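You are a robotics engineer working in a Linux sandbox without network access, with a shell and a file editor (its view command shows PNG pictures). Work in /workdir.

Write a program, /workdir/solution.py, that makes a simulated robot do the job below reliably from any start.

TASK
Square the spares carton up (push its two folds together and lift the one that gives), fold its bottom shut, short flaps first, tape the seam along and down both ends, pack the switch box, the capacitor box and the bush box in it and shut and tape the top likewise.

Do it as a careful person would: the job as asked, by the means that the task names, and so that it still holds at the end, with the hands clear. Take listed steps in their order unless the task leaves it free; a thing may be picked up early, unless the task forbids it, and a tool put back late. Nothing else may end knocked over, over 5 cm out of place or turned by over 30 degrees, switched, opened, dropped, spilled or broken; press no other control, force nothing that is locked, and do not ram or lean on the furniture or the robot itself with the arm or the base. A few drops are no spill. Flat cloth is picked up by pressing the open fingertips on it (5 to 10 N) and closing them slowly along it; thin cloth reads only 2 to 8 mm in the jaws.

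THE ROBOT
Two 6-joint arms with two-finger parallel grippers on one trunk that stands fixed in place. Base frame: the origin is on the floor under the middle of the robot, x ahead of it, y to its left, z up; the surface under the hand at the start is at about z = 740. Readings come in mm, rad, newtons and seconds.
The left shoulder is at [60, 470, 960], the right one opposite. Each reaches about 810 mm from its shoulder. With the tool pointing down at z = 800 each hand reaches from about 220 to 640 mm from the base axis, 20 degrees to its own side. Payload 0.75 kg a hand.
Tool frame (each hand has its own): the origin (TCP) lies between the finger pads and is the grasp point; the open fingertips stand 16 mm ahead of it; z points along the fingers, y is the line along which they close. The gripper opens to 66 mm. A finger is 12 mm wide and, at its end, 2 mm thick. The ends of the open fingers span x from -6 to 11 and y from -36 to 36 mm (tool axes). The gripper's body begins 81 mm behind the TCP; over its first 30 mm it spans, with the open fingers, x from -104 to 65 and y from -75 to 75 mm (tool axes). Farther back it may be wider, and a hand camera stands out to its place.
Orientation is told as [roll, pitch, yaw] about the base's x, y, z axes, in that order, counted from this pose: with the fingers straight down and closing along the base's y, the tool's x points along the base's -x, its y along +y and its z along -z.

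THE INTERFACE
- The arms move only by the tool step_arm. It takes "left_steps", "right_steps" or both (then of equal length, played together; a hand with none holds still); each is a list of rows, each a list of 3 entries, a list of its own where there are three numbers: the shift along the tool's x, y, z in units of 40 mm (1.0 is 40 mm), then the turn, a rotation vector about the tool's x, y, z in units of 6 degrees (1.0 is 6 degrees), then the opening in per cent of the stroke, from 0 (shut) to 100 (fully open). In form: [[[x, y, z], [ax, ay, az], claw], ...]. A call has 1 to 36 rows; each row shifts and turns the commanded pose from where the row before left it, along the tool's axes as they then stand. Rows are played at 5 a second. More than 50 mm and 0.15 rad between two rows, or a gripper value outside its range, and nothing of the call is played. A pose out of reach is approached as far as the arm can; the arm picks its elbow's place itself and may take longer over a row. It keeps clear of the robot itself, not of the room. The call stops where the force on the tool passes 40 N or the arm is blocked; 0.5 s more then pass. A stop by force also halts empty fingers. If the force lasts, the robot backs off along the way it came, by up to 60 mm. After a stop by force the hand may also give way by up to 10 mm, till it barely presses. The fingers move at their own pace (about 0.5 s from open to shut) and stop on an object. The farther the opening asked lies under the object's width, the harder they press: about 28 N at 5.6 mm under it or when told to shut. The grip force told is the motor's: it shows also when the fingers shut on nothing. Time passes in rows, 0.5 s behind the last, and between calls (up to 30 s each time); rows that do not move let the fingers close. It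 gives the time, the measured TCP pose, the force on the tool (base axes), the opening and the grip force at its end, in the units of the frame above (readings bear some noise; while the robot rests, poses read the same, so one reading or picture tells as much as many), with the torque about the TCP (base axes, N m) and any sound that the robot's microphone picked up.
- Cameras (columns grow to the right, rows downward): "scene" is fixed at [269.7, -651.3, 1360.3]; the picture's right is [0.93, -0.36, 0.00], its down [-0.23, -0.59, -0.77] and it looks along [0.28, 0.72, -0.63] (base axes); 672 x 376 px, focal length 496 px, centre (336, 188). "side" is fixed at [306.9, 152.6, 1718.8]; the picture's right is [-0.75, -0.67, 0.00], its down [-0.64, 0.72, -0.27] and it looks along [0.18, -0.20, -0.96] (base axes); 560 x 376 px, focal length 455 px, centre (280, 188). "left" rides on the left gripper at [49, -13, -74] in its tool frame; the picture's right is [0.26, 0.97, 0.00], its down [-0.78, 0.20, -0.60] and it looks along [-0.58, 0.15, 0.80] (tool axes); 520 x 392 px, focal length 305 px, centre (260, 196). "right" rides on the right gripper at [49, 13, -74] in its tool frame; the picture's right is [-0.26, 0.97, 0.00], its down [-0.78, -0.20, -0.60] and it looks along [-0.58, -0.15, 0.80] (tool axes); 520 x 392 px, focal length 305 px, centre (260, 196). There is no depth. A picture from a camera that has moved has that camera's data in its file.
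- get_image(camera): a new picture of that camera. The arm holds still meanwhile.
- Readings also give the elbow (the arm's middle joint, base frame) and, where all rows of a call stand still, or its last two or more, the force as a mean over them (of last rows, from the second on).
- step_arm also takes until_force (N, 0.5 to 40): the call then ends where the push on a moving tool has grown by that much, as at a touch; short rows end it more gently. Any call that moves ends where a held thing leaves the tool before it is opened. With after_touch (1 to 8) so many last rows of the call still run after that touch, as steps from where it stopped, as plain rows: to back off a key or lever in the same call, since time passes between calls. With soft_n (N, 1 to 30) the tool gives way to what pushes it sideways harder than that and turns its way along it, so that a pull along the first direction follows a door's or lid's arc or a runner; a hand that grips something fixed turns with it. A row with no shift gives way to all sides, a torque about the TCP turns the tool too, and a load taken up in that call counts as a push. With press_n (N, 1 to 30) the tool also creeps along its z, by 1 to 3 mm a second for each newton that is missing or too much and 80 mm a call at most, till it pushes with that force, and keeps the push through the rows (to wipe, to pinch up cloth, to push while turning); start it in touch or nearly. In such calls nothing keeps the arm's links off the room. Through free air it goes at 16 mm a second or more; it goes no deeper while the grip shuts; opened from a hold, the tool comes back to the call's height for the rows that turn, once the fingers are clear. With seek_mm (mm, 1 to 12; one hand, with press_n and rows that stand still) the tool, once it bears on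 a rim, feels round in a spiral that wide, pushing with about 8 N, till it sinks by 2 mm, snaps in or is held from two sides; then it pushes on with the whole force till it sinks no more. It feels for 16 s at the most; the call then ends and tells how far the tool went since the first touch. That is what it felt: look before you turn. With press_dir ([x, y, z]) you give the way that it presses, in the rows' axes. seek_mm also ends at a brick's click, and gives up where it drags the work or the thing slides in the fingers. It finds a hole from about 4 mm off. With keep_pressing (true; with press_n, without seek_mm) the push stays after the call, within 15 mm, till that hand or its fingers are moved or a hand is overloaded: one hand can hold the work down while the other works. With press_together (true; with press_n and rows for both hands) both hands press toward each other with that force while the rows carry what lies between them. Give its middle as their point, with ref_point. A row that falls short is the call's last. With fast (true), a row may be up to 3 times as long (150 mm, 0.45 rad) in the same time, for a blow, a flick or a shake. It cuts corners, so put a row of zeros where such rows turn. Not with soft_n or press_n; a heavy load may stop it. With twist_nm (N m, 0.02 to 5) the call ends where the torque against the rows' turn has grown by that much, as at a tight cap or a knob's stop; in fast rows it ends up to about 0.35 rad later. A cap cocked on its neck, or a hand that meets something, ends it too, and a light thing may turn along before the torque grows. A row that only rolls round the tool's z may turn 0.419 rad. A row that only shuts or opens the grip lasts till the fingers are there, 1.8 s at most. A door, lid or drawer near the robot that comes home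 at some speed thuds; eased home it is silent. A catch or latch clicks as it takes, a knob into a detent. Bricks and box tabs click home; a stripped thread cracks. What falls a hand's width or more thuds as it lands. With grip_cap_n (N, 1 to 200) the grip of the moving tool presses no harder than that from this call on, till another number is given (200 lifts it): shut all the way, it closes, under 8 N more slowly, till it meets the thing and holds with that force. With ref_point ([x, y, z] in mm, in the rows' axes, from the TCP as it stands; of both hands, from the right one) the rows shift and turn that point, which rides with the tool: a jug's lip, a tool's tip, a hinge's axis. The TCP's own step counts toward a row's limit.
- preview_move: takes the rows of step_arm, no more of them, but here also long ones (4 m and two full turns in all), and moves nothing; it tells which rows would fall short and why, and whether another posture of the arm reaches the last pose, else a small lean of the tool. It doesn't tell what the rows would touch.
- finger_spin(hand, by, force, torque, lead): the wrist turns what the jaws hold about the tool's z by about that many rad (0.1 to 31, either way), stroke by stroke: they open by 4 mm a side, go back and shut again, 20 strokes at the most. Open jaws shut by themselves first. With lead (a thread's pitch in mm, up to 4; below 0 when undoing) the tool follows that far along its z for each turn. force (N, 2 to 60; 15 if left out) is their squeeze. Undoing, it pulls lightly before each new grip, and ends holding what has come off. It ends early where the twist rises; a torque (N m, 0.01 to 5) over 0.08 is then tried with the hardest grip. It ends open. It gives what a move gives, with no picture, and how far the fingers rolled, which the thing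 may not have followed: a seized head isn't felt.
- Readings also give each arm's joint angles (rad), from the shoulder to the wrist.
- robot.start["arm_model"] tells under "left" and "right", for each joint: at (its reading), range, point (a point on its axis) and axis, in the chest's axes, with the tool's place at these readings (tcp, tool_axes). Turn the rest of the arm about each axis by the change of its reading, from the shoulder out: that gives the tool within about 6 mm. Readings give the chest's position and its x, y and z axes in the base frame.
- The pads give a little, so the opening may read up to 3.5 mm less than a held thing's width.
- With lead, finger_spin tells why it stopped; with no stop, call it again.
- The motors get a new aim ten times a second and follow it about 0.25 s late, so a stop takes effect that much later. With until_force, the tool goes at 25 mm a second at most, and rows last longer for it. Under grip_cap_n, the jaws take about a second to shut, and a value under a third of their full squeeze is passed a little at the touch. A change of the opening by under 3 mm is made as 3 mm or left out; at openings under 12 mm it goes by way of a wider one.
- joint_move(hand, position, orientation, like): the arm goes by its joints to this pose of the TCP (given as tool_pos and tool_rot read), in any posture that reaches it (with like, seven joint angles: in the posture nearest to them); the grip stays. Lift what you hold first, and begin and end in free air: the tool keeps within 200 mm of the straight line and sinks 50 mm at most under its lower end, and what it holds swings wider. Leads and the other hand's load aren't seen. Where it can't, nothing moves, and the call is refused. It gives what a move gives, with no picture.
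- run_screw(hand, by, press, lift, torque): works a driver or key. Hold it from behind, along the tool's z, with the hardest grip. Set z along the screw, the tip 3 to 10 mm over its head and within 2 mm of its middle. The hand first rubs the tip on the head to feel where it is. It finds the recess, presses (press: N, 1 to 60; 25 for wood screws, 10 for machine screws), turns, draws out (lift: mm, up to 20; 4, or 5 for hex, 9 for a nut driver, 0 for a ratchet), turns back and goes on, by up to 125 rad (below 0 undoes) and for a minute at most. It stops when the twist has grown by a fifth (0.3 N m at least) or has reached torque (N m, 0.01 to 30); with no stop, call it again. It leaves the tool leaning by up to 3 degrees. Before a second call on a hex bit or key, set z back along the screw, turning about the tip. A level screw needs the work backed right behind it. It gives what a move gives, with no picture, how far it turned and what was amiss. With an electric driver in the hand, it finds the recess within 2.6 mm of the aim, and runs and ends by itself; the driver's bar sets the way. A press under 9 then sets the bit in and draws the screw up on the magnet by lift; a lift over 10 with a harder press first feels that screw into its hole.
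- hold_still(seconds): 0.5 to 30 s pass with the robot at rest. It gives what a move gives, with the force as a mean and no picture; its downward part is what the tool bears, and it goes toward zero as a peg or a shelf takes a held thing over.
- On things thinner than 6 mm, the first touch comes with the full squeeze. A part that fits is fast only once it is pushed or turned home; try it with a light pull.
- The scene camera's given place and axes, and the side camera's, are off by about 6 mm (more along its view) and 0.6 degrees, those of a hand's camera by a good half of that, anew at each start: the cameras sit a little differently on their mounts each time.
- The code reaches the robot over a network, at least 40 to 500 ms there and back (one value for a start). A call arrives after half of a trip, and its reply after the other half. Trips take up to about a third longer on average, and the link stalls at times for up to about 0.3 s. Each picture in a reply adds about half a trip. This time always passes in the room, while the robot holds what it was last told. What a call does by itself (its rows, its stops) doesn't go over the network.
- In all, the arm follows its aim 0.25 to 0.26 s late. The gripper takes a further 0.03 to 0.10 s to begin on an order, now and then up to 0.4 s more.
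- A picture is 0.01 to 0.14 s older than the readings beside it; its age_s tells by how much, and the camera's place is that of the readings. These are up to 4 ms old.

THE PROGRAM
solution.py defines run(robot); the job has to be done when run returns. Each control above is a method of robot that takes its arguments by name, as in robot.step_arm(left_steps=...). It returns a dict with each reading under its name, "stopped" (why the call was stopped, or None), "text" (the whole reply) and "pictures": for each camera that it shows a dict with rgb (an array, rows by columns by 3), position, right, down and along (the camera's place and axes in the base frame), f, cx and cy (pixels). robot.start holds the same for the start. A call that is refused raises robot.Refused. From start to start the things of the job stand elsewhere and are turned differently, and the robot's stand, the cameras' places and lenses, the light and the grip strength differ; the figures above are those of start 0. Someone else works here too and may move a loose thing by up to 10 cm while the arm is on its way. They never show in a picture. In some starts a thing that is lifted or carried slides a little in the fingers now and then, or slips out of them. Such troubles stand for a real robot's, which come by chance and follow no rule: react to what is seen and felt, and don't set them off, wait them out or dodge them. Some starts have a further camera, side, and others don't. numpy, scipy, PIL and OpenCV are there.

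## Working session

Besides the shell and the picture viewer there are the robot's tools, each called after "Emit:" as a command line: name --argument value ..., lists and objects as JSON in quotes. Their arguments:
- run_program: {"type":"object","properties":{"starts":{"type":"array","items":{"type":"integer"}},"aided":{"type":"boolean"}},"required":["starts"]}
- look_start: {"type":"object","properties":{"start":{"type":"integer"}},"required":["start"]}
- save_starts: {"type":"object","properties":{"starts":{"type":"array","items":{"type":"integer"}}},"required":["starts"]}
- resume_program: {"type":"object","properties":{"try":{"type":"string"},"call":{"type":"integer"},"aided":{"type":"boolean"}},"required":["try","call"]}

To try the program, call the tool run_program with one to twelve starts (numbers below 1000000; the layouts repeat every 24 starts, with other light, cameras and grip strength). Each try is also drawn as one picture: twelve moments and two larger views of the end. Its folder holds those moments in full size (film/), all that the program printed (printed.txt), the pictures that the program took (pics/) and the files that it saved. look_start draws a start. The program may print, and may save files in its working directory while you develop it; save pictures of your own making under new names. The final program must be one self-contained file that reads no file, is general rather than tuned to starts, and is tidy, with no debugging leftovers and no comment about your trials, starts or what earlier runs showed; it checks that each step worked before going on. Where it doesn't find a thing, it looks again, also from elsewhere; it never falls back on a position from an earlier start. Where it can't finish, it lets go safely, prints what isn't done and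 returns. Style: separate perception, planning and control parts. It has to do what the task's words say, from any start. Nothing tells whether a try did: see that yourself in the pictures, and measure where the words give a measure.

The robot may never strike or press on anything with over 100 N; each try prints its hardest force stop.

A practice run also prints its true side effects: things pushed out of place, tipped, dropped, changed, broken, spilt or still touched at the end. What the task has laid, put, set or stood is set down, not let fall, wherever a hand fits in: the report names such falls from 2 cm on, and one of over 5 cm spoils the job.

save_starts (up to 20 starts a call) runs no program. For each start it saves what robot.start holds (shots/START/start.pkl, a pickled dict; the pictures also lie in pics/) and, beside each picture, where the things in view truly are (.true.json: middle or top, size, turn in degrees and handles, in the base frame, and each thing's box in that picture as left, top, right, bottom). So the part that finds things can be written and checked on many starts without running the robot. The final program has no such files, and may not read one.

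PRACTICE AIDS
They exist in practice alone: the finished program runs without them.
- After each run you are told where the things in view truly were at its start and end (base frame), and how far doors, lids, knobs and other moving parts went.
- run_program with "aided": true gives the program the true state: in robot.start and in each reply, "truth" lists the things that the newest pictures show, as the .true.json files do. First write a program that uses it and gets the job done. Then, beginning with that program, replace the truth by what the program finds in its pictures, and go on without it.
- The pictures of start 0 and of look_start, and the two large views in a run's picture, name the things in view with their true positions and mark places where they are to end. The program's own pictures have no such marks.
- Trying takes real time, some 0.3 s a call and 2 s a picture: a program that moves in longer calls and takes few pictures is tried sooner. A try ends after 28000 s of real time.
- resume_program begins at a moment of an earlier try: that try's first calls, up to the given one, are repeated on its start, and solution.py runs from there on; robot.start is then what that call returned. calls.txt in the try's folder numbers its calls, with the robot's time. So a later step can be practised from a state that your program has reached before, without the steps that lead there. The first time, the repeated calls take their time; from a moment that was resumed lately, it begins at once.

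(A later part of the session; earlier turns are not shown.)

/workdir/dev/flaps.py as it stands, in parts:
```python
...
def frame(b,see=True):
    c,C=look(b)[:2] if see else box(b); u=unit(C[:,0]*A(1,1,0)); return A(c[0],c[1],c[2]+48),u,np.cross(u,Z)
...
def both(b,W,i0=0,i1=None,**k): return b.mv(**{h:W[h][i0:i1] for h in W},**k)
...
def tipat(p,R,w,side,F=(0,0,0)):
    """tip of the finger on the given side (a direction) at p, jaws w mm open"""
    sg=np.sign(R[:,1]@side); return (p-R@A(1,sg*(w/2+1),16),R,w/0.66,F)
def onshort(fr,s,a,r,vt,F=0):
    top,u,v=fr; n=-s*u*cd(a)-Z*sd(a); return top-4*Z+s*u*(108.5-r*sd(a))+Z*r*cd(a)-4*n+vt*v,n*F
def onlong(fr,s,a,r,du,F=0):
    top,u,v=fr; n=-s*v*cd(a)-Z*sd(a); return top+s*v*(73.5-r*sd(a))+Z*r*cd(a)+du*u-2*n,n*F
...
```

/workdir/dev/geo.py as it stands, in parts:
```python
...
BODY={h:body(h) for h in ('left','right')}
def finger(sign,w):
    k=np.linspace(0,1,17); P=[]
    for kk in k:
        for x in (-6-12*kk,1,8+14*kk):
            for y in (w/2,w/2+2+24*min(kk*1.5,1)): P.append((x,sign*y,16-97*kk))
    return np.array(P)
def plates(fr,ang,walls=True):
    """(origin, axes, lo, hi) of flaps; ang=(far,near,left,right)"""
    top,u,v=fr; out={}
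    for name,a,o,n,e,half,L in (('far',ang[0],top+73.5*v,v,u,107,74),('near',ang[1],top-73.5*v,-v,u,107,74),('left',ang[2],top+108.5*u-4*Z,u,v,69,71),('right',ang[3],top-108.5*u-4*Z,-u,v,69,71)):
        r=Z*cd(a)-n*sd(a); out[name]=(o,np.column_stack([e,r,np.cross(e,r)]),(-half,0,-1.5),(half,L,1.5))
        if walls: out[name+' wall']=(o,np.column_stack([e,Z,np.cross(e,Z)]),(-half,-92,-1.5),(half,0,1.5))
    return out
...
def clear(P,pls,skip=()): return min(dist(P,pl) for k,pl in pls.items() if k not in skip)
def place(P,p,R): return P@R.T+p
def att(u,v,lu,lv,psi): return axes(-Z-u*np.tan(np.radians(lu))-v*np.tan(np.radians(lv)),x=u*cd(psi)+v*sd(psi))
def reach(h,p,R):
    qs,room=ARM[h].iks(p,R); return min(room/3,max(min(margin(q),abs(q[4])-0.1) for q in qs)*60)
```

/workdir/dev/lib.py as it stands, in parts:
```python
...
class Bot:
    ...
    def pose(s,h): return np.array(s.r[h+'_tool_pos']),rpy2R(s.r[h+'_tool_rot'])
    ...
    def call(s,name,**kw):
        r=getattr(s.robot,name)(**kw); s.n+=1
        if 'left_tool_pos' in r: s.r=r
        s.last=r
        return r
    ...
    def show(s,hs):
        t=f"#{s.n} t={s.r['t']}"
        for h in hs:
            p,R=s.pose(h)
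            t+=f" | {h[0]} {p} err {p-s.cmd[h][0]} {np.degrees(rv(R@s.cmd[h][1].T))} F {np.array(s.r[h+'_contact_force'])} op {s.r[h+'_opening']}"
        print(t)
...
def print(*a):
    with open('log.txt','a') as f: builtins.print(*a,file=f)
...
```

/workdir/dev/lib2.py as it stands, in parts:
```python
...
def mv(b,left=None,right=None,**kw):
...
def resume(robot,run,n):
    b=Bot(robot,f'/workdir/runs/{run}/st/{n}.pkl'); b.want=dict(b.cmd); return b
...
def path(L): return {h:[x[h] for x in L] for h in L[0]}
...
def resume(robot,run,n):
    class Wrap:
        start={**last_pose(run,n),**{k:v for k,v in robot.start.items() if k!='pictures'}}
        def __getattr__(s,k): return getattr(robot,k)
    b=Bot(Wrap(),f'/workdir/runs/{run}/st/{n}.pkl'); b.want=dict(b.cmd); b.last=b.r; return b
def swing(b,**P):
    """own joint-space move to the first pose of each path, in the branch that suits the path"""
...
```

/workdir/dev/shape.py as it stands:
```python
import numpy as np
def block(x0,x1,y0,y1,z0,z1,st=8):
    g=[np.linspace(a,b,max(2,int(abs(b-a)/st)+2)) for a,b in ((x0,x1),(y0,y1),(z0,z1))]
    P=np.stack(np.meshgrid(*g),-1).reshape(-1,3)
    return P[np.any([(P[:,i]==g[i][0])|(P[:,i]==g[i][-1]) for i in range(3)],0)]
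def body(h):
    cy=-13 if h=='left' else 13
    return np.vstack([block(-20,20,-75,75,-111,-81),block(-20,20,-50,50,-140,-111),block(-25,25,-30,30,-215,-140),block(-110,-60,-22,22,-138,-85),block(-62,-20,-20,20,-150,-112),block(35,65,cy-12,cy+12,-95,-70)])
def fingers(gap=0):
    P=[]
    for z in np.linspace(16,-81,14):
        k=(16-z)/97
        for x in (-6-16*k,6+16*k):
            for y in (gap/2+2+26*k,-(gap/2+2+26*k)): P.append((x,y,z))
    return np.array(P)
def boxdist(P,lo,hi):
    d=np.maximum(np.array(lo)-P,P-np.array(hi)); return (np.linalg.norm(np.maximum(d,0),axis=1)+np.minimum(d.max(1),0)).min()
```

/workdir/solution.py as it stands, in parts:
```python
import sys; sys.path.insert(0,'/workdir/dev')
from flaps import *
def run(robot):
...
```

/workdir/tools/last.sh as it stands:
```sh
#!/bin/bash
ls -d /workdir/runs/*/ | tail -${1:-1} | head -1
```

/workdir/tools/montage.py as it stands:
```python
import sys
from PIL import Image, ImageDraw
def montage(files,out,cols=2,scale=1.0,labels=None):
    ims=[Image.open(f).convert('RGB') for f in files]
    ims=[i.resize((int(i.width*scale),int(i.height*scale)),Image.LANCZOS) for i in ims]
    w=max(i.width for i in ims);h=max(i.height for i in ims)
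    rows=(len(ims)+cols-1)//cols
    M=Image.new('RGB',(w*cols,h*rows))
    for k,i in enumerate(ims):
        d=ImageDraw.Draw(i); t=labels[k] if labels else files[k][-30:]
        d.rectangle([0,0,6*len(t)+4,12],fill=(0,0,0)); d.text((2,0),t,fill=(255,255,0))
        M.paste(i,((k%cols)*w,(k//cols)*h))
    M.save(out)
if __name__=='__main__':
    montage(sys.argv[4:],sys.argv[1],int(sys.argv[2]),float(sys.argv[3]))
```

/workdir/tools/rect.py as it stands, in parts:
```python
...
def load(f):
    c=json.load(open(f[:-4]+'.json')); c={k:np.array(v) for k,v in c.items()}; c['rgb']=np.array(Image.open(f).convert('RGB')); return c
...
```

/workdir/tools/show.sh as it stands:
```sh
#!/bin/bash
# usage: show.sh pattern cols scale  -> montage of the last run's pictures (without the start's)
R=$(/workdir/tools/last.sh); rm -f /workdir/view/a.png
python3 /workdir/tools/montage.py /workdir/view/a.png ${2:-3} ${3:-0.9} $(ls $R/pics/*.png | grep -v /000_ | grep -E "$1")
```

View /workdir/view/a.png

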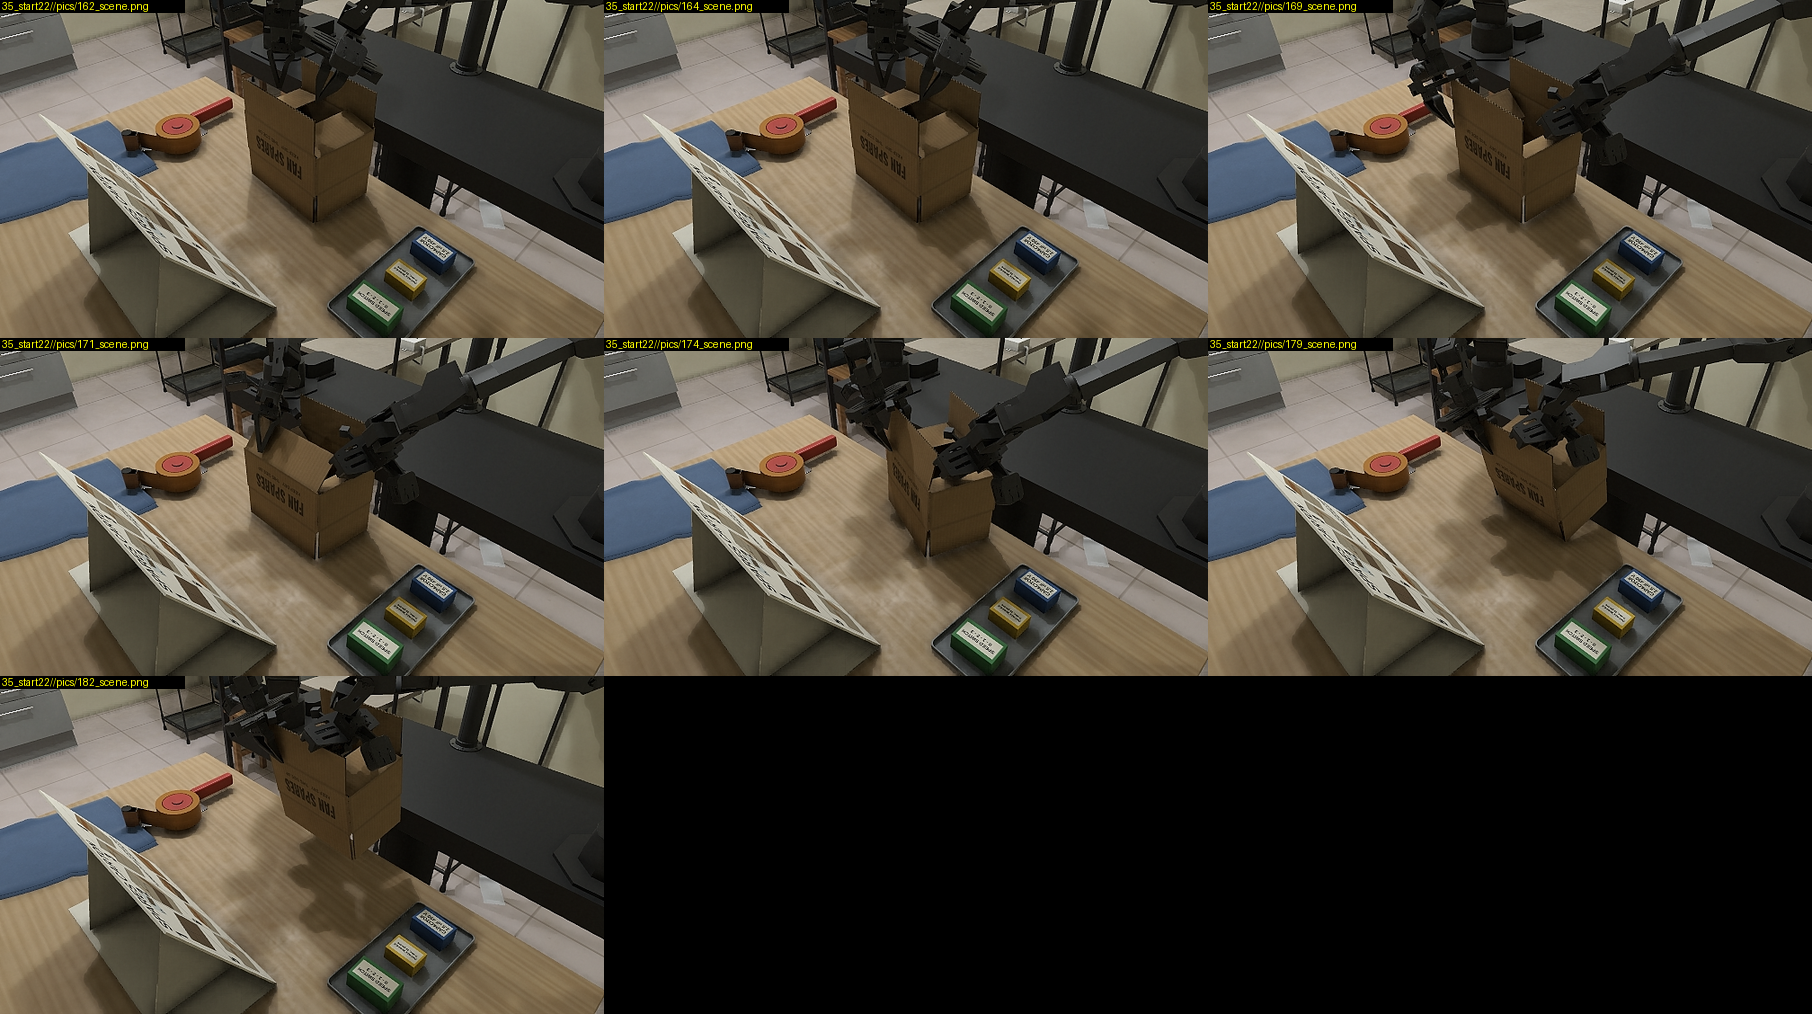

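```bash
cd /workdir
cat > /tmp/o.py <<'E'
import sys; sys.path.insert(0,'/workdir/dev')
from flaps import *
from geo import *
fr=(A(380,-35,912),Y.copy(),-X); 
top=fr[0]; u=Y; v=X; fr=(top,u,v)
def ev(lu,lv,psi,w,vt,r,a=115):
    R=att(u,v,lu,lv,psi); p,f=onshort(fr,-1,a,r,vt); P=tipat(p,R,w,-v)[0]
    sg=np.sign(R[:,1]@v)
    fo=place(finger(sg,w),P,R); fi=place(finger(-sg,w),P,R); bd=place(BODY['right'],P,R)
    def ang(F):
        d=F-top; m=(d@u>-107); y=73.5-d@v; z=d[:,2]; m&=(np.hypot(y,z)<75)&(z>0)
        return np.degrees(np.arctan2(y[m],z[m]))
    ao=ang(fo); ai=ang(fi)
    th=ao.max()+2 if len(ao) else -99; thi=ai.min()-2 if len(ai) else 99
    pl=plates(fr,(th,0,85,a))
    d=fo-top; tip=d[np.argmin(d[:,2])]
    return th,thi,clear(bd,pl),clear(fi,pl,('far','right')),reach('right',P,R),(tip@u,tip@v,tip[2])
if __name__=='__main__':
  for x in [(-25,-40,-50,45,42,30),(-25,-40,-50,30,42,30),(-25,-45,-50,30,42,30),(-25,-45,-50,30,35,30),(-30,-45,-50,40,30,30),(-30,-45,-60,45,30,30),(-35,-45,-60,50,30,25),(-35,-50,-70,50,30,25),(-40,-50,-70,45,25,25),(-30,-50,-50,30,30,30),(-45,-45,-70,55,25,22)]:
    o=ev(*x); print(x,np.round(o[:5]),np.round(o[5]))
E
sed -i 's/^from flaps import \*/from flaps import *\nfrom builtins import print/; s/^from geo import \*/from geo import *\nfrom builtins import print/' /tmp/o.py; python3 /tmp/o.py
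```

```text
(-25, -40, -50, 45, 42, 30) [46. 62. 17.  7. 16.] [-48.  60.  16.]
(-25, -40, -50, 30, 42, 30) [75. 62. 14.  7. 15.] [-57.  52.   6.]
(-25, -45, -50, 30, 42, 30) [73. 63.  8.  6. 17.] [-57.  52.   7.]
(-25, -45, -50, 30, 35, 30) [78. 66.  3.  6. 17.] [-57.  45.   7.]
(-30, -45, -50, 40, 30, 30) [64. 72. -1.  4. 12.] [-53.  44.  16.]
(-30, -45, -60, 45, 30, 30) [63. 69. -1.  5. 13.] [-47.  42.  18.]
(-35, -45, -60, 50, 30, 25) [53. 75. -1.  3.  7.] [-50.  42.  25.]
(-35, -50, -70, 50, 30, 25) [59. 74. -1.  3. 14.] [-47.  37.  24.]
(-40, -50, -70, 45, 25, 25) [65. 79. -1.  1. 10.] [-52.  30.  22.]
(-30, -50, -50, 30, 30, 30) [77. 72. -1.  3. 18.] [-59.  39.   9.]
(-45, -45, -70, 55, 25, 22) [54. 80. -1.  1.  0.] [-50.  31.  33.]
```

```bash
cd /workdir; cat >> dev/flaps.py <<'E'
def arc(fr,s,R,du,L):
    return [at(onlong(fr,s,a,r,du)[0],R,claw=0,F=onlong(fr,s,a,r,du,F)[1]) for a,r,F in L]
def handover(b,fr):
    top,u,v=fr; RL=att(u,v,30,0,180); RR=att(u,v,-30,0,0)
    P=lambda a,c,h:top+a*u+c*v+h*Z
    b.mv(left=[at(P(85,-15,85),RL,claw=0),at(P(25,50,85),RL,claw=0)])
    b.mv(left=arc(fr,1,RL,25,[(30,62,0),(43,62,2),(55,60,4)]),mm=10,hold=1); b.pic('scene')
    p,R=b.pose('right'); b.mv(right=(p-R[:,2]*110+10*Z,R),mm=12)
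    b.mv(left=arc(fr,1,RL,25,[(68,60,5),(80,58,6),(92,55,13)]),mm=10,hold=1); b.pic('scene')
    b.mv(right=[at(P(-60,-70,115),RR,claw=0),at(P(-25,-98,100),RR,claw=0)])
    S=arc(fr,-1,RR,-25,[(-22,64,0),(0,62,2)]+[(a,60,4+a/50) for a in range(15,91,15)]+[(92,56,8)])
    b.mv(right=S[:1]); b.mv(right=S[1:],mm=10,hold=1); b.pic('scene'); b.call('hold_still',seconds=8)
    b.mv(**{h:(b.pose(h)[0]+90*Z,b.want[h][1]) for h,s in H},mm=15,hold=1)
E
cat > solution.py <<'E'
import sys; sys.path.insert(0,'/workdir/dev')
from flaps import *
def run(robot):
    b=resume(robot,'035_start22',130)
    handover(b,frame(b)); frame(b); b.show(['left'])
E
python3 tools/dry.py 035_start22 130 | cut -c1-160
```

```text
#133 #134 #136 #137 #139 #140 #141 #144 #146 
```

Emit:
resume_program --try "035_start22" --call 130 --aided true

```text
start 22: the program ran to its end; ended at 462 s after 16 calls; force stops 0; side effects: none; picture: runs/036_start22/film.png
truly, at the start (base frame, mm): spares carton middle [452.0, 30.0, 742.0], turned -90.0 degrees; switch box middle [537.0, 285.0, 762.0], turned -87.0 degrees; spares carton inside top [410.0, 30.0, 818.0], turned -90.0 degrees; capacitor box middle [367.0, 285.0, 761.0], turned -93.0 degrees; bush box middle [452.0, 285.0, 759.0], turned -90.0 degrees; spares tray middle [452.0, 285.0, 746.0], turned -90.0 degrees; spares carton back bottom flap middle [366.0, -120.0, 751.0], turned to 0.0 degrees (shut 90.0, open 0.0); spares carton front bottom flap middle [366.0, 30.0, 742.0], turned to 0.0 degrees (shut 90.0, open 0.0); spares carton left bottom flap middle [370.0, 65.0, 748.0], turned to 0.0 degrees (shut 90.0, open 0.0); spares carton back wall middle [452.0, -120.0, 751.0], turned to 178.0 degrees (shut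 90.0, open 0.0); spares carton left wall middle [452.0, 65.0, 748.0], turned to 2.0 degrees (shut 90.0, open 0.0); spares carton back top flap middle [539.0, -120.0, 751.0], turned to 0.0 degrees (shut 90.0, open 0.0); spares carton front top flap middle [539.0, 30.0, 742.0], turned to 0.0 degrees (shut 90.0, open 0.0); spares carton left top flap middle [535.0, 65.0, 748.0], turned to 0.0 degrees (shut 90.0, open 0.0); leaflet middle [742.0, -45.0, 873.0], turned -90.0 degrees; red tape gun middle [472.0, -375.0, 769.0], turned 0.0 degrees
truly, at the end (base frame, mm): spares carton middle [254.0, -79.0, 864.0], turned -79.0 degrees; switch box middle [537.0, 285.0, 762.0], turned -87.0 degrees; spares carton inside top [329.0, -64.0, 906.0], turned -79.0 degrees; capacitor box middle [367.0, 285.0, 761.0], turned -93.0 degrees; bush box middle [452.0, 285.0, 759.0], turned -90.0 degrees; spares carton back bottom flap middle [391.0, -57.0, 947.0], turned to 23.3 degrees (shut 90.0, open 0.0); spares carton front bottom flap middle [254.0, -78.0, 950.0], turned to 1.0 degrees (shut 90.0, open 0.0); spares carton right bottom flap middle [345.0, -138.0, 910.0], turned to 87.6 degrees (shut 90.0, open 0.0); spares carton left bottom flap middle [314.0, 6.0, 914.0], turned to 80.7 degrees (shut 90.0, open 0.0); spares carton back wall middle [406.0, -54.0, 864.0], turned to 92.1 degrees (shut 90.0, open 0.0); spares carton left wall middle [308.0, 44.0, 864.0], turned to 87.9 degrees (shut 90.0, open 0.0); spares carton back top flap middle [405.0, -54.0, 778.0], turned to 1.6 degrees (shut 90.0, open 0.0); spares carton right top flap middle [351.0, -176.0, 782.0], turned to 0.1 degrees (shut 90.0, open 0.0); spares carton front top flap middle [256.0, -78.0, 778.0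], turned to 4.0 degrees (shut 90.0, open 0.0); spares carton left top flap middle [308.0, 44.0, 782.0], turned to -0.2 degrees (shut 90.0, open 0.0); leaflet middle [742.0, -45.0, 873.0], turned -90.0 degrees
truly, parts that move: spares carton back bottom flap turns from 90 (shut) to 0 (open) degrees: 0 at the start, 0 to 51.1 on the way, 23.3 at the end; spares carton front bottom flap turns from 90 (shut) to 0 (open) degrees: 0 at the start, 0 to 1 on the way, 1 at the end; spares carton left bottom flap turns from 90 (shut) to 0 (open) degrees: 0 at the start, 0 to 120.3 on the way, 80.7 at the end; spares carton back wall turns from 90 (shut) to 0 (open) degrees: 178 at the start, 91.9 to 178 on the way, 92.1 at the end; spares carton left wall turns from 90 (shut) to 0 (open) degrees: 2 at the start, 2 to 88.1 on the way, 87.9 at the end; spares carton back top flap turns from 90 (shut) to 0 (open) degrees: 0 at the start, -1.5 to 4.6 on the way, 1.6 at the end; spares carton front top flap turns from 90 (shut) to 0 (open) degrees: 0 at the start, 0 to 4 on the way, 4 at the end; spares carton left top flap turns from 90 (shut) to 0 (open) degrees: 0 at the start, -0.2 to 0 on the way, -0.2 at the end
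```

```bash
cd /workdir; cat $(tools/last.sh)/log.txt; tools/show.sh scene 3 0.9
```

```text
   box [376.1 -39.5 864. ] yaw -1.4 w [   0.4    0.  -100. ]
#133 |l [ 424   -7 1014] e[-3  0  3] F[-4  5 -2] || [299, -35, 864] y-90 t90 w87.1 B[1 43 119 124] T[6 -0 -0 0]
#134 |l [411  -5 961] e[9 2 0] F[ 6 -3  6] || [297, -36, 864] y-90 t90 w87.1 B[1 51 117 124] T[6 -2 -0 0]
#136 |r [ 359 -149 1008] e[ 3  1 -4] F[1 3 0] || [262, -69, 864] y-84 t90 w87.5 B[1 27 83 88] T[6 -2 -0 0]
#137 |l [399  -4 926] e[4 3 0] F[-1  4 14] || [248, -76, 864] y-80 t90 w87.6 B[1 26 81 88] T[6 -0 -0 0]
#139 |r [ 277  -73 1025] e[ 0 -3 -1] F[-2 -3 -1] || [249, -76, 864] y-80 t90 w87.6 B[1 26 81 88] T[6 0 -0 0]
#140 |r [279 -71 989] e[ 3 -1  5] F[0 0 1] || [249, -76, 864] y-80 t90 w87.6 B[1 26 81 88] T[6 0 -0 0]
#141 |r [355 -70 927] e[-2  2  2] F[-2 -2 11] || [261, -77, 867] y-79 t91 w87.9 B[1 29 81 88] T[6 5 -0 0]
#144 |l [ 409   -2 1002] e[ -2  -3 -12] F[ 0 -1 -1] |r [ 354  -70 1006] e[ -2   0 -11] F[ 1  1 -2] || [254, -79, 864] y-79 t90 w87.9 B[1 23 81 88] T[6 2 -0 0]
   box [329.8 -66.2 864. ] yaw 10.6 w [   0.1    0.  -100. ]
#146 |l [ 409   -2 1002] e[ -2  -3 -12] F[ 0 -1 -1] || [254, -79, 864] y-79 t90 w87.9 B[1 23 81 88] T[4 2 -0 0]
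```

View /workdir/view/a.png

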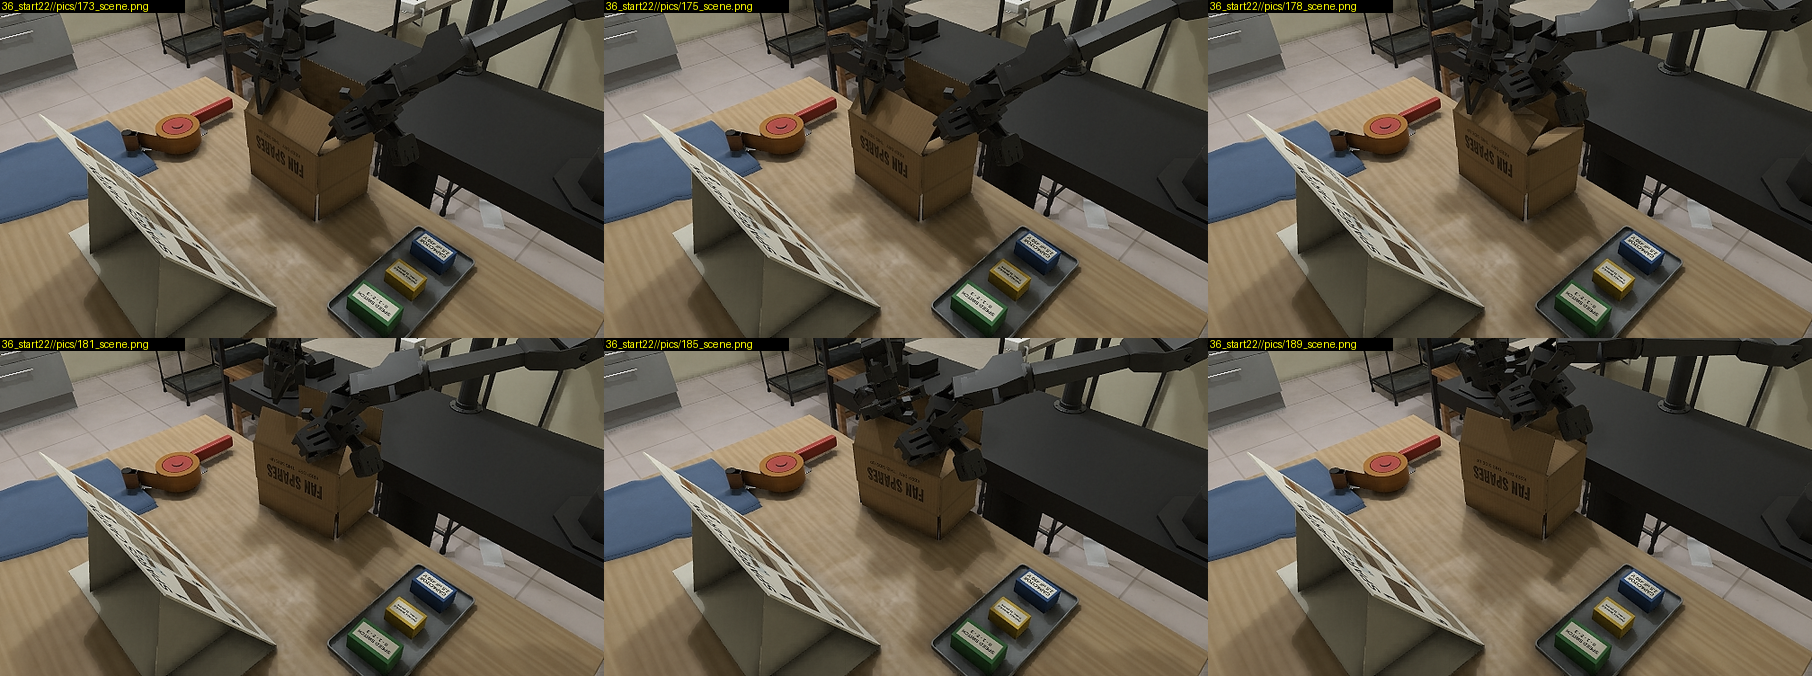

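```bash
cd /workdir
cat >> dev/flaps.py <<'E'
def longs(b,fr):
    top,u,v=fr; R={'left':att(u,v,30,0,180),'right':att(u,v,-30,0,0)}
    L=[(-14,112,0),(-22,66,0),(0,62,2),(12,62,5),(24,62,6),(36,62,7),(48,62,7),(60,60,7),(75,56,7),(92,50,9)]
    W={h:arc(fr,s,R[h],12*s,L) for h,s in H}
    b.swing(**W); both(b,W,1,2); both(b,W,2,5,mm=8,hold=1); b.pic('scene')
    for i in range(5,8): both(b,W,i,i+1,mm=6,hold=2)
    b.pic('scene')
    both(b,W,8,mm=8,hold=1); b.pic('scene'); b.call('hold_still',seconds=10)
    b.mv(**{h:(b.pose(h)[0]+90*Z,b.want[h][1]) for h,s in H},mm=15,hold=1)
E
cat > solution.py <<'E'
import sys; sys.path.insert(0,'/workdir/dev')
from flaps import *
def run(robot):
    b=resume(robot,'034_start22',121)
    b.mv(**{h:(b.pose(h)[0]+45*Z,b.cmd[h][1]) for h,s in H})
    longs(b,frame(b)); frame(b); b.show(['left'])
E
python3 tools/dry.py 034_start22 121 | cut -c1-160
```

```text
#122 Q swing left [ 1.   0.4  1.1 -0.1  1.1  1.7] [0.7 0.9 0.2 0.4 1.6 2.4] margin -0.5
Q swing right [ 0.9  0.2  1.4 -0.1  1.   1.7] [1.  0.1 1.6 0.3 1.  2.5] margin 0.57
#125    UNREACH left [480.3 -22.  986.3] -6 [0.7 1.  0.2 0.4 1.5 2.3]
#126 #127 #129 #130 #131 #133 #136 #138 
```

```bash
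cd /workdir; sed -i "s/R={'left':att(u,v,30,0,180),'right':att(u,v,-30,0,0)}/R={'left':att(u,v,40,-6,180),'right':att(u,v,-30,0,0)}/; s/L=\[(-14,112,0),(-22,66,0)/L=[(-9,105,0),(-17,66,0)/" dev/flaps.py; python3 tools/dry.py 034_start22 121 | cut -c1-160
```

```text
#122 Q swing left [ 1.   0.4  1.1 -0.1  1.1  1.7] [0.7 0.7 0.7 0.5 1.2 2.1] margin 0.46
Q swing right [ 0.9  0.2  1.4 -0.1  1.   1.7] [1.  0.1 1.6 0.3 1.  2.5] margin 0.6
#125 #126 #127 #129 #130 #131 #133 #136 #138 
```

Emit:
resume_program --try "034_start22" --call 121 --aided true

```text
start 22: the program ran to its end; ended at 446 s after 17 calls; force stops 0; side effects: none; picture: runs/037_start22/film.png
truly, at the start (base frame, mm): spares carton middle [452.0, 30.0, 742.0], turned -90.0 degrees; switch box middle [537.0, 285.0, 762.0], turned -87.0 degrees; spares carton inside top [410.0, 30.0, 818.0], turned -90.0 degrees; capacitor box middle [367.0, 285.0, 761.0], turned -93.0 degrees; bush box middle [452.0, 285.0, 759.0], turned -90.0 degrees; spares tray middle [452.0, 285.0, 746.0], turned -90.0 degrees; spares carton back bottom flap middle [366.0, -120.0, 751.0], turned to 0.0 degrees (shut 90.0, open 0.0); spares carton front bottom flap middle [366.0, 30.0, 742.0], turned to 0.0 degrees (shut 90.0, open 0.0); spares carton left bottom flap middle [370.0, 65.0, 748.0], turned to 0.0 degrees (shut 90.0, open 0.0); spares carton back wall middle [452.0, -120.0, 751.0], turned to 178.0 degrees (shut 90.0, open 0.0); spares carton left wall middle [452.0, 65.0, 748.0], turned to 2.0 degrees (shut 90.0, open 0.0); spares carton back top flap middle [539.0, -120.0, 751.0], turned to 0.0 degrees (shut 90.0, open 0.0); spares carton front top flap middle [539.0, 30.0,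 742.0], turned to 0.0 degrees (shut 90.0, open 0.0); spares carton left top flap middle [535.0, 65.0, 748.0], turned to 0.0 degrees (shut 90.0, open 0.0); leaflet middle [742.0, -45.0, 873.0], turned -90.0 degrees; red tape gun middle [472.0, -375.0, 769.0], turned 0.0 degrees
truly, at the end (base frame, mm): spares carton middle [309.0, -37.0, 864.0], turned -86.0 degrees; switch box middle [537.0, 285.0, 762.0], turned -87.0 degrees; spares carton inside top [385.0, -31.0, 906.0], turned -86.0 degrees; capacitor box middle [367.0, 285.0, 761.0], turned -93.0 degrees; bush box middle [452.0, 285.0, 759.0], turned -90.0 degrees; spares carton front bottom flap middle [339.0, -35.0, 935.0], turned to 52.9 degrees (shut 90.0, open 0.0); spares carton back bottom flap middle [432.0, -27.0, 935.0], turned to 52.9 degrees (shut 90.0, open 0.0); spares carton right bottom flap middle [390.0, -104.0, 910.0], turned to 87.5 degrees (shut 90.0, open 0.0); spares carton left bottom flap middle [380.0, 43.0, 910.0], turned to 87.5 degrees (shut 90.0, open 0.0); spares carton back wall middle [462.0, -25.0, 864.0], turned to 89.7 degrees (shut 90.0, open 0.0); spares carton left wall middle [378.0, 81.0, 864.0], turned to 90.3 degrees (shut 90.0, open 0.0); spares carton back top flap middle [462.0, -25.0, 778.0], turned to 0.3 degrees (shut 90.0, open 0.0); spares carton left top flap middle [378.0, 81.0, 782.0], turned to -0.2 degrees (shut 90.0, open 0.0); leaflet middle [742.0, -45.0, 873.0], turned -90.0 degrees; spares tray middle [452.0, 285.0, 746.0], turned -90.0 degrees; red tape gun middle [472.0, -384.0, 770.0], turned 3.0 degrees
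truly, parts that move: spares carton back bottom flap turns from 90 (shut) to 0 (open) degrees: 0 at the start, 0 to 90.3 on the way, 52.9 at the end; spares carton front bottom flap turns from 90 (shut) to 0 (open) degrees: 0 at the start, 0 to 90.3 on the way, 52.9 at the end; spares carton left bottom flap turns from 90 (shut) to 0 (open) degrees: 0 at the start, 0 to 90.1 on the way, 87.5 at the end; spares carton back wall turns from 90 (shut) to 0 (open) degrees: 178 at the start, 89.7 to 178 on the way, 89.7 at the end; spares carton left wall turns from 90 (shut) to 0 (open) degrees: 2 at the start, 2 to 90.3 on the way, 90.3 at the end; spares carton back top flap turns from 90 (shut) to 0 (open) degrees: 0 at the start, -0.1 to 2.3 on the way, 0.3 at the end; spares carton front top flap turns from 90 (shut) to 0 (open) degrees: 0 at the start, 0 to 0 on the way, 0 at the end; spares carton left top flap turns from 90 (shut) to 0 (open) degrees: 0 at the start, -0.2 to 0 on the way, -0.2 at the end
```

```bash
cd /workdir; cat $(tools/last.sh)/log.txt; tools/show.sh scene 3 0.7
```

```text
#122 |l [ 404   22 1022] e[  0   1 -11] F[ 0  1 -2] |r [ 401  -94 1023] e[  1  -1 -11] F[ 0  0 -3] || [302, -32, 864] y-92 t90 w88.1 B[1 0 81 83] T[4 1 -0 0]
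   box [379.3 -37.3 864. ] yaw -3.0 w [   0.4    0.1 -100. ]
Q swing left [ 1.   0.4  1.1 -0.1  1.2  1.7] [0.7 0.7 0.7 0.5 1.2 2.1] margin 0.45
Q swing right [ 0.9  0.2  1.4 -0.1  1.1  1.7] [1.  0.1 1.6 0.3 1.  2.5] margin 0.59
#125 |l [ 470  -20 1032] e[-1  0  4] F[-3  3  0] |r [ 290  -52 1024] e[ 4  0 -5] F[ 2  3 -1] || [302, -32, 864] y-92 t90 w88.1 B[1 0 81 83] T[4 1 -0 0]
#126 |l [472 -23 996] e[-1 -3  9] F[-1 -1  1] |r [286 -53 994] e[ 2 -1  6] F[1 1 0] || [302, -32, 864] y-92 t90 w88.1 B[1 0 81 83] T[4 1 -0 0]
#127 |l [449  -9 982] e[19  8  0] F[11 -1  5] |r [320 -55 984] e[-8 -1  1] F[-10  -5   5] || [307, -34, 864] y-89 t90 w89.7 B[20 22 82 83] T[4 1 -0 0]
#129 |l [445  -4 980] e[27 13  5] F[12  1  8] |r [330 -53 981] e[-10   2   4] F[-11  -7   8] || [309, -33, 864] y-87 t90 w89.9 B[26 26 83 83] T[4 -0 -0 0]
#130 |l [420 -11 966] e[12  6 -1] F[6 1 4] |r [341 -54 969] e[-8  2  0] F[-7 -1  6] || [310, -36, 864] y-86 t90 w89.7 B[43 48 86 87] T[4 1 -0 0]
#131 |l [400 -18 950] e[-1 -2 -6] F[ 4 -2  5] |r [351 -53 959] e[-5  3  2] F[-5  0  6] || [311, -36, 864] y-86 t90 w89.7 B[58 70 88 88] T[4 2 -0 0]
#133 |l [397 -19 925] e[-6 -3  1] F[-4  3  9] |r [359 -54 934] e[4 2 8] F[ 4  2 13] || [312, -36, 864] y-86 t90 w89.7 B[90 90 90 90] T[4 2 -0 0]
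#136 |l [ 399  -18 1002] e[  2   1 -13] F[ 1  0 -2] |r [ 357  -54 1013] e[ -2   0 -11] F[ 0  0 -2] || [309, -37, 864] y-86 t90 w90.3 B[53 53 88 88] T[4 0 -0 0]
   box [386.  -30.3 863.9] yaw 4.1 w [   0.6    0.3 -100. ]
#138 |l [ 399  -18 1002] e[  2   1 -13] F[ 1  0 -2] || [309, -37, 864] y-86 t90 w90.3 B[53 53 88 88] T[4 0 -0 0]
```

View /workdir/view/a.png

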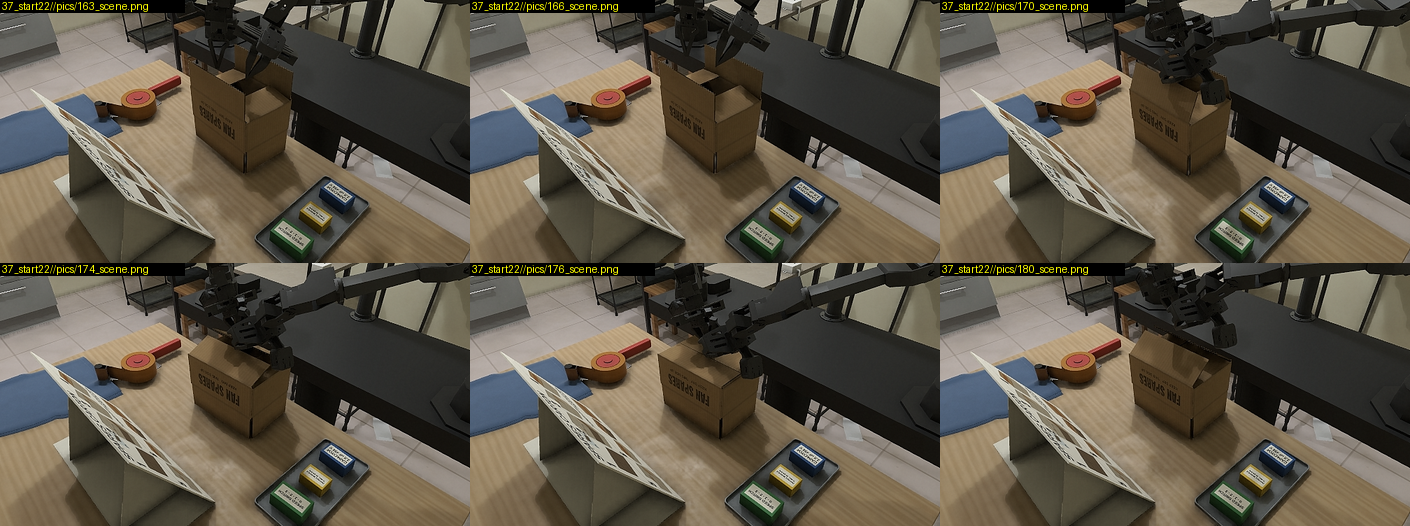

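```bash
cd /workdir
ls runs/013_start22 dev tools; grep -n "gun" dev/*.py | head; cat runs/013_start22/log.txt | cut -c1-220 | head -20; python3 - <<'E'
import pickle
d=pickle.load(open('/workdir/runs/037_start22/st/138.pkl','rb'))
for k,t in d['truth'].items():
    if 'flap' not in k and 'wall' not in k: print(k,{a:b for a,b in t.items() if a not in('name','box')})
E
```

```text
dev:
__pycache__
flaps.py
geo.py
kin.py
lib.py
lib2.py
shape.py

runs/013_start22:
calls.txt
film
film.png
log.txt
pics
printed.txt
solution.py
st

tools:
dry.py
fitk.py
last.sh
montage.py
rect.py
show.sh
dev/lib.py:164:def gun_pose(t,G0):
dev/lib.py:165:    """roller centre and axes of the gun from a truth entry; G0 is a rough guess"""
dev/lib.py:172:def gun(b,G0,say=True):
dev/lib.py:173:    t=[x for x in b.last.get('truth',[]) if x['name']=='red tape gun']
dev/lib.py:174:    if not t: print('     gun unseen'); return None
dev/lib.py:175:    o,G=gun_pose(t[0],G0); p,R=b.pose('right')
dev/lib.py:176:    if say: print('     gun o',o,'dG',np.degrees(rv(G0.T@G)),'tcp in gun',G.T@(p-o),'toolz',100*G.T@R[:,2],'tooly',100*G.T@R[:,1],'op',b.r['right_opening'],'T',np.array(b.r['right_wrist_torque'])*100,'snd',b.r.get('sound'))
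#1 |l [430   4 903] e[0 4 3] F[-3  2  1] |r [ 415 -391  860] e[5 4 1] F[0 0 2] || [452, 30, 742] y-90 t0 w2.0 B[0 0 0 -] T[0 0 0 -]
#2 |r [ 415 -390  790] e[5 4 1] F[0 0 1] || [452, 30, 742] y-90 t0 w2.0 B[0 0 0 -] T[0 0 0 -]
#3 |r [ 411 -392  758] e[ 1  3 -1] F[-2 -1  3] || [452, 30, 742] y-90 t0 w2.0 B[0 0 0 -] T[0 0 0 -]
#4 |r [ 411 -392  758] e[ 1  2 -1] F[-3 -1  2] || [452, 30, 742] y-90 t0 w2.0 B[0 0 0 -] T[0 0 0 -]
     gun o [ 613.4 -423.2  769.4] dG [ 0.  -0.2 -0.7] tcp in gun [-202.6   28.4  -11. ] toolz [ 55.5   1.3 -83.2] tooly [ -2.1 100.    0.2] op 21.8 T [-4.  4.  4.] snd None
t: 7.8
left_tool_pos: [430.0, 2.2, 902.9]
left_tool_rot: [-0.002, -0.866, -1.368]
left_contact_force: [-2.6, 0.5, 1.1]
left_mean force: [-2.21, 2.01, 0.82]
left_wrist_torque: [0.03, -0.01, 0.08]
left_opening: 66.0
left_grasp_force: 0.0
left_joint angles: [0.752, 0.55, 0.0, 1.553, 1.066, 0.527, -1.435]
left_elbow: [211.1, 328.1, 1185.1]
right_tool_pos: [411.2, -392.3, 757.8]
right_tool_rot: [0.003, -0.592, 0.007]
right_contact_force: [-2.7, -0.9, 2.2]
right_mean force: [-1.67, -0.62, 2.24]
right_wrist_torque: [-0.04, 0.04, 0.04]
spares carton {'centre': [309.0, -37.0, 864.0], 'size': [220.0, 96.0, 4.0], 'yaw': -86.0, 'tilt': 90, 'foot_top_z': [816.0, 912.0]}
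switch box {'centre': [537.0, 285.0, 762.0], 'size': [80.0, 46.0, 36.0], 'yaw': -87.0, 'tilt': 0, 'foot_top_z': [744.0, 780.0]}
inside {'top': [385.0, -31.0, 906.0], 'size': [208.0, 138.0], 'yaw': -86.0}
capacitor box {'centre': [367.0, 285.0, 761.0], 'size': [70.0, 42.0, 34.0], 'yaw': -93.0, 'tilt': 0, 'foot_top_z': [744.0, 778.0]}
bush box {'centre': [452.0, 285.0, 759.0], 'size': [60.0, 40.0, 30.0], 'yaw': -90.0, 'tilt': 0, 'foot_top_z': [744.0, 774.0]}
spares tray {'centre': [452.0, 285.0, 746.0], 'size': [130.0, 270.0, 12.0], 'yaw': -90.0, 'tilt': 0, 'foot_top_z': [740.0, 752.0]}
leaflet {'centre': [742.0, -45.0, 873.0], 'size': [420.0, 193.0, 265.0], 'yaw': -90.0, 'tilt': 0, 'foot_top_z': [740.0, 1005.0]}
red tape gun {'centre': [472.0, -384.0, 770.0], 'size': [307.0, 125.0, 58.0], 'yaw': 3.0, 'tilt': 2, 'foot_top_z': [739.0, 801.0], 'handles': [[379.0, -406.0, 770.0]]}
```

```bash
cd /workdir; cat tools/dry.py tools/show.sh tools/rect.py dev/kin.py; ls runs/013_start22/pics runs/012_start22/pics | head -40
```

```text
"""dry run of solution.py with a perfect fake robot: dry.py run call"""
import sys,os,pickle,numpy as np
sys.path[:0]=['/workdir/dev','/workdir']
from lib2 import *
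import builtins
from scipy.spatial.transform import Rotation as Rot
d=pickle.load(open(f'/workdir/runs/{sys.argv[1]}/st/{sys.argv[2]}.pkl','rb'))
class Fake:
    def __init__(s):
        s.start={**last_pose(sys.argv[1],int(sys.argv[2])),**d['r']}; s.r=dict(s.start); s.cmd=dict(d['cmd']); s.worst={}
        s.r['truth']=[dict(t) for t in d['truth'].values()]
    def get_image(s,camera): return dict(pictures={camera:None},truth=s.r['truth'])
    def joint_move(s,hand,position,orientation,like):
        s.cmd[hand]=(np.array(position),rpy2R(orientation)); s.r=dict(s.r); s.r[hand+'_joint angles']=like
        return s.step_arm(**{hand+'_steps':[]})
    def hold_still(s,**k): return s.r
    def step_arm(s,**k):
        r=dict(s.r)
        for h in ('left','right'):
            if h+'_steps' not in k: continue
            p,R=s.cmd[h]; q=np.array(r[h+'_joint angles'])[[0,1,3,4,5,6]]
            for t,w,c in k[h+'_steps']:
                p=p+R@np.array(t)*40; R=R@Rv(np.radians(np.array(w)*6)); q1,room=ARM[h].ik(p,R,q)
                if np.abs(q1-q).max()>0.45: print('   JUMP',h,q,q1)
                if abs(q1[4])<0.2: print('   JUMP singular',h,q1)
                q=q1
            s.cmd[h]=(p,R); e=deflection(h,q)
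            r[h+'_tool_pos']=p+e[:3]; r[h+'_tool_rot']=Rot.from_matrix(Rv(e[3:])@R@R0).as_euler('xyz'); r[h+'_joint angles']=np.insert(q,2,0)
        r['stopped']=None; s.r=r; return r
os.makedirs('/tmp/dry',exist_ok=True); os.chdir('/tmp/dry'); open('log.txt','w').close()
import solution; solution.run(Fake())
import re
for l in open('log.txt'):
    if re.search('UNREACH|JUMP|BRANCH|^Q',l): builtins.print(l.rstrip()[:200])
    elif l[0]=='#': builtins.print(l.split()[0],end=' ')
#!/bin/bash
# usage: show.sh pattern cols scale  -> montage of the last run's pictures (without the start's)
R=$(/workdir/tools/last.sh); rm -f /workdir/view/a.png
python3 /workdir/tools/montage.py /workdir/view/a.png ${2:-3} ${3:-0.9} $(ls $R/pics/*.png | grep -v /000_ | grep -E "$1")
import json,numpy as np,cv2
from PIL import Image
def load(f):
    c=json.load(open(f[:-4]+'.json')); c={k:np.array(v) for k,v in c.items()}; c['rgb']=np.array(Image.open(f).convert('RGB')); return c
def proj(c,P):
    d=np.asarray(P,float)-c['position']; z=d@c['along']
    return np.stack([c['cx']+c['f']*(d@c['right'])/z,c['cy']+c['f']*(d@c['down'])/z],-1)
def rect(c,z,x0,x1,y0,y1,s):
    xs=np.arange(x0,x1,1/s); ys=np.arange(y1,y0,-1/s); Xg,Yg=np.meshgrid(xs,ys)
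    uv=proj(c,np.stack([Xg,Yg,np.full_like(Xg,z)],-1)).astype('float32')
    im=cv2.remap(c['rgb'],uv[...,0]-.5,uv[...,1]-.5,cv2.INTER_CUBIC)
    for x in range(int(np.ceil(x0/20))*20,int(x1),20):
        cv2.line(im,(int((x-x0)*s),0),(int((x-x0)*s),im.shape[0]),(0,255,255),1); cv2.putText(im,str(x),(int((x-x0)*s)+2,12),0,0.4,(0,255,0))
    for y in range(int(np.ceil(y0/20))*20,int(y1),20):
        cv2.line(im,(0,int((y1-y)*s)),(im.shape[1],int((y1-y)*s)),(0,255,255),1); cv2.putText(im,str(y),(2,int((y1-y)*s)-2),0,0.4,(0,255,0))
    return im
import numpy as np
from scipy.spatial.transform import Rotation as Rot
X,Y,Z=np.eye(3)
def Rz(a): c,s=np.cos(a),np.sin(a); return np.array([[c,-s,0],[s,c,0],[0,0,1.]])
def Ry(a): c,s=np.cos(a),np.sin(a); return np.array([[c,0,s],[0,1,0],[-s,0,c]])
LIM=np.array([[-3.054,3.054],[-1.815,1.2217],[0.035,3.107],[-3.054,3.054],[-1.8326,2.199],[-3.054,3.054]])
UP=np.array([59.55,0,300.]); L1=np.linalg.norm(UP); DL=np.arctan2(UP[0],UP[2]); L2=300.; L3=199.7
class Arm:
    def __init__(s,side): s.sh=np.array([60.,470.*side,960.]); s.sg=-side
    def chain(s,q):
        R0=Rz(s.sg*q[0]); R1=R0@Ry(q[1]); R2=R1@Ry(q[2]); R3=R2@Rz(s.sg*q[3]); R4=R3@Ry(q[4]); R=R4@Rz(s.sg*q[5])
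        e=s.sh+R1@UP; w=e+L2*R2[:,2]; p=w+L3*R[:,2]
        return p,R,np.array([s.sh,s.sh,e,w,w,w]),np.array([s.sg*Z,R0[:,1],R0[:,1],s.sg*R2[:,2],R3[:,1],s.sg*R[:,2]])
    def fk(s,q): return s.chain(q)[:2]
    def iks(s,p,R):
        w=p-L3*R[:,2]-s.sh; a=np.arctan2(w[1],w[0]); d=np.linalg.norm(w)
        b=np.arccos(np.clip((d*d-L1*L1-L2*L2)/(2*L1*L2),-1,1))
        q1=np.arctan2(np.hypot(w[0],w[1]),w[2])-np.arctan2(L2*np.sin(b),L1+L2*np.cos(b))-DL; q2=b+DL
        M=(Rz(a)@Ry(q1+q2)).T@R; out=[]
        for k in (1,-1):
            out.append(np.array([s.sg*a,q1,q2,s.sg*np.arctan2(k*M[1,2],k*M[0,2]),k*np.arccos(np.clip(M[2,2],-1,1)),s.sg*np.arctan2(k*M[2,1],-k*M[2,0])]))
        return out,L1+L2-d
    def ik(s,p,R,near=None):
        qs,room=s.iks(p,R); near=np.zeros(6) if near is None else near
        q=min(qs,key=lambda q:abs(q[3]-near[3])+0.5*abs(q[5]-near[5])+10*max(0,-margin(q)))
        return q,room
def margin(q): return min((q-LIM[:,0]).min(),(LIM[:,1]-q).min())
ARM={'left':Arm(1),'right':Arm(-1)}
runs/012_start22/pics:
000_left.json
000_left.png
000_right.json
000_right.png
000_scene.json
000_scene.png
000_side.json
000_side.png
003_right.json
003_right.png
007_right.json
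007_right.png
008_scene.json
008_scene.png
010_right.json
010_right.png
011_scene.json
011_scene.png
014_right.json
014_right.png
015_scene.json
015_scene.png

runs/013_start22/pics:
000_left.json
000_left.png
000_right.json
000_right.png
000_scene.json
000_scene.png
000_side.json
000_side.png
006_scene.json
006_scene.png
009_right.json
009_right.png
010_scene.json
010_scene.png
011_left.json
```

```bash
cd /workdir; cat runs/013_start22/solution.py; python3 tools/montage.py view/a.png 3 1.0 runs/012_start22/pics/00[3]_right.png runs/013_start22/pics/*left.png runs/013_start22/pics/010_scene.png; ls runs/013_start22/pics/*.png
```

```text
import sys; sys.path.insert(0,'/workdir/dev')
from lib import *
def run(robot):
    b=Bot(robot)
    beta=56
    Tg=axes(A(cd(beta),0,-sd(beta)),y=Y); tg=A(-203,33.5,-10)   # tool in gun frame
    def tool(o,G,claw=None,F=(0,0,0)): return (o+G@tg,G@Tg,claw,F)
    o=A(613,-428,769); G=np.eye(3)
    RL=axes(A(0.15,-0.75,-0.65),x=A(0,0,-1))
    b.mv(right=tool(o+100*Z,G,75),left=(A(430,0,900),RL,100),mm=40,deg=8)
    b.mv(right=tool(o+30*Z,G),hold=1)
    b.mv(right=tool(o,G),hold=1,mm=10)
    b.mv(right=tool(o,G,0),hold=3); b.pic('scene'); gun(b,G); print(b.r['text'])
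    b.mv(right=tool(o+A(-45,0,3),G),mm=10); gun(b,G)
    b.mv(right=tool(o+A(-45,0,70),G),hold=3,mm=10); gun(b,G); b.pic('right','scene','left')
    use=lambda phi:np.column_stack([A(sd(phi),0,-cd(phi)),A(cd(phi),0,sd(phi)),-Y])
    G=use(15)
    b.mv(right=[tool(o+A(-45,30,160),np.eye(3)),tool(A(520,-280,810),G)],hold=3,mm=20,deg=5); gun(b,G)
    b.pic('right','scene','left')
    b.mv(right=tool(A(520,-280,752),G,F=(0,0,-8)),hold=3,mm=10); gun(b,G);b.pic('scene','left')
    for x in (490,460,430,400):
        b.mv(right=tool(A(x,-280,752),G,F=(0,0,-8)),hold=1,mm=6); gun(b,G)
    b.pic('scene','left')
    print(b.r['text'])
runs/013_start22/pics/000_left.png
runs/013_start22/pics/000_right.png
runs/013_start22/pics/000_scene.png
runs/013_start22/pics/000_side.png
runs/013_start22/pics/006_scene.png
runs/013_start22/pics/009_right.png
runs/013_start22/pics/010_scene.png
runs/013_start22/pics/011_left.png
runs/013_start22/pics/014_right.png
runs/013_start22/pics/015_scene.png
runs/013_start22/pics/016_left.png
runs/013_start22/pics/018_scene.png
runs/013_start22/pics/019_left.png
runs/013_start22/pics/025_scene.png
runs/013_start22/pics/026_left.png
```

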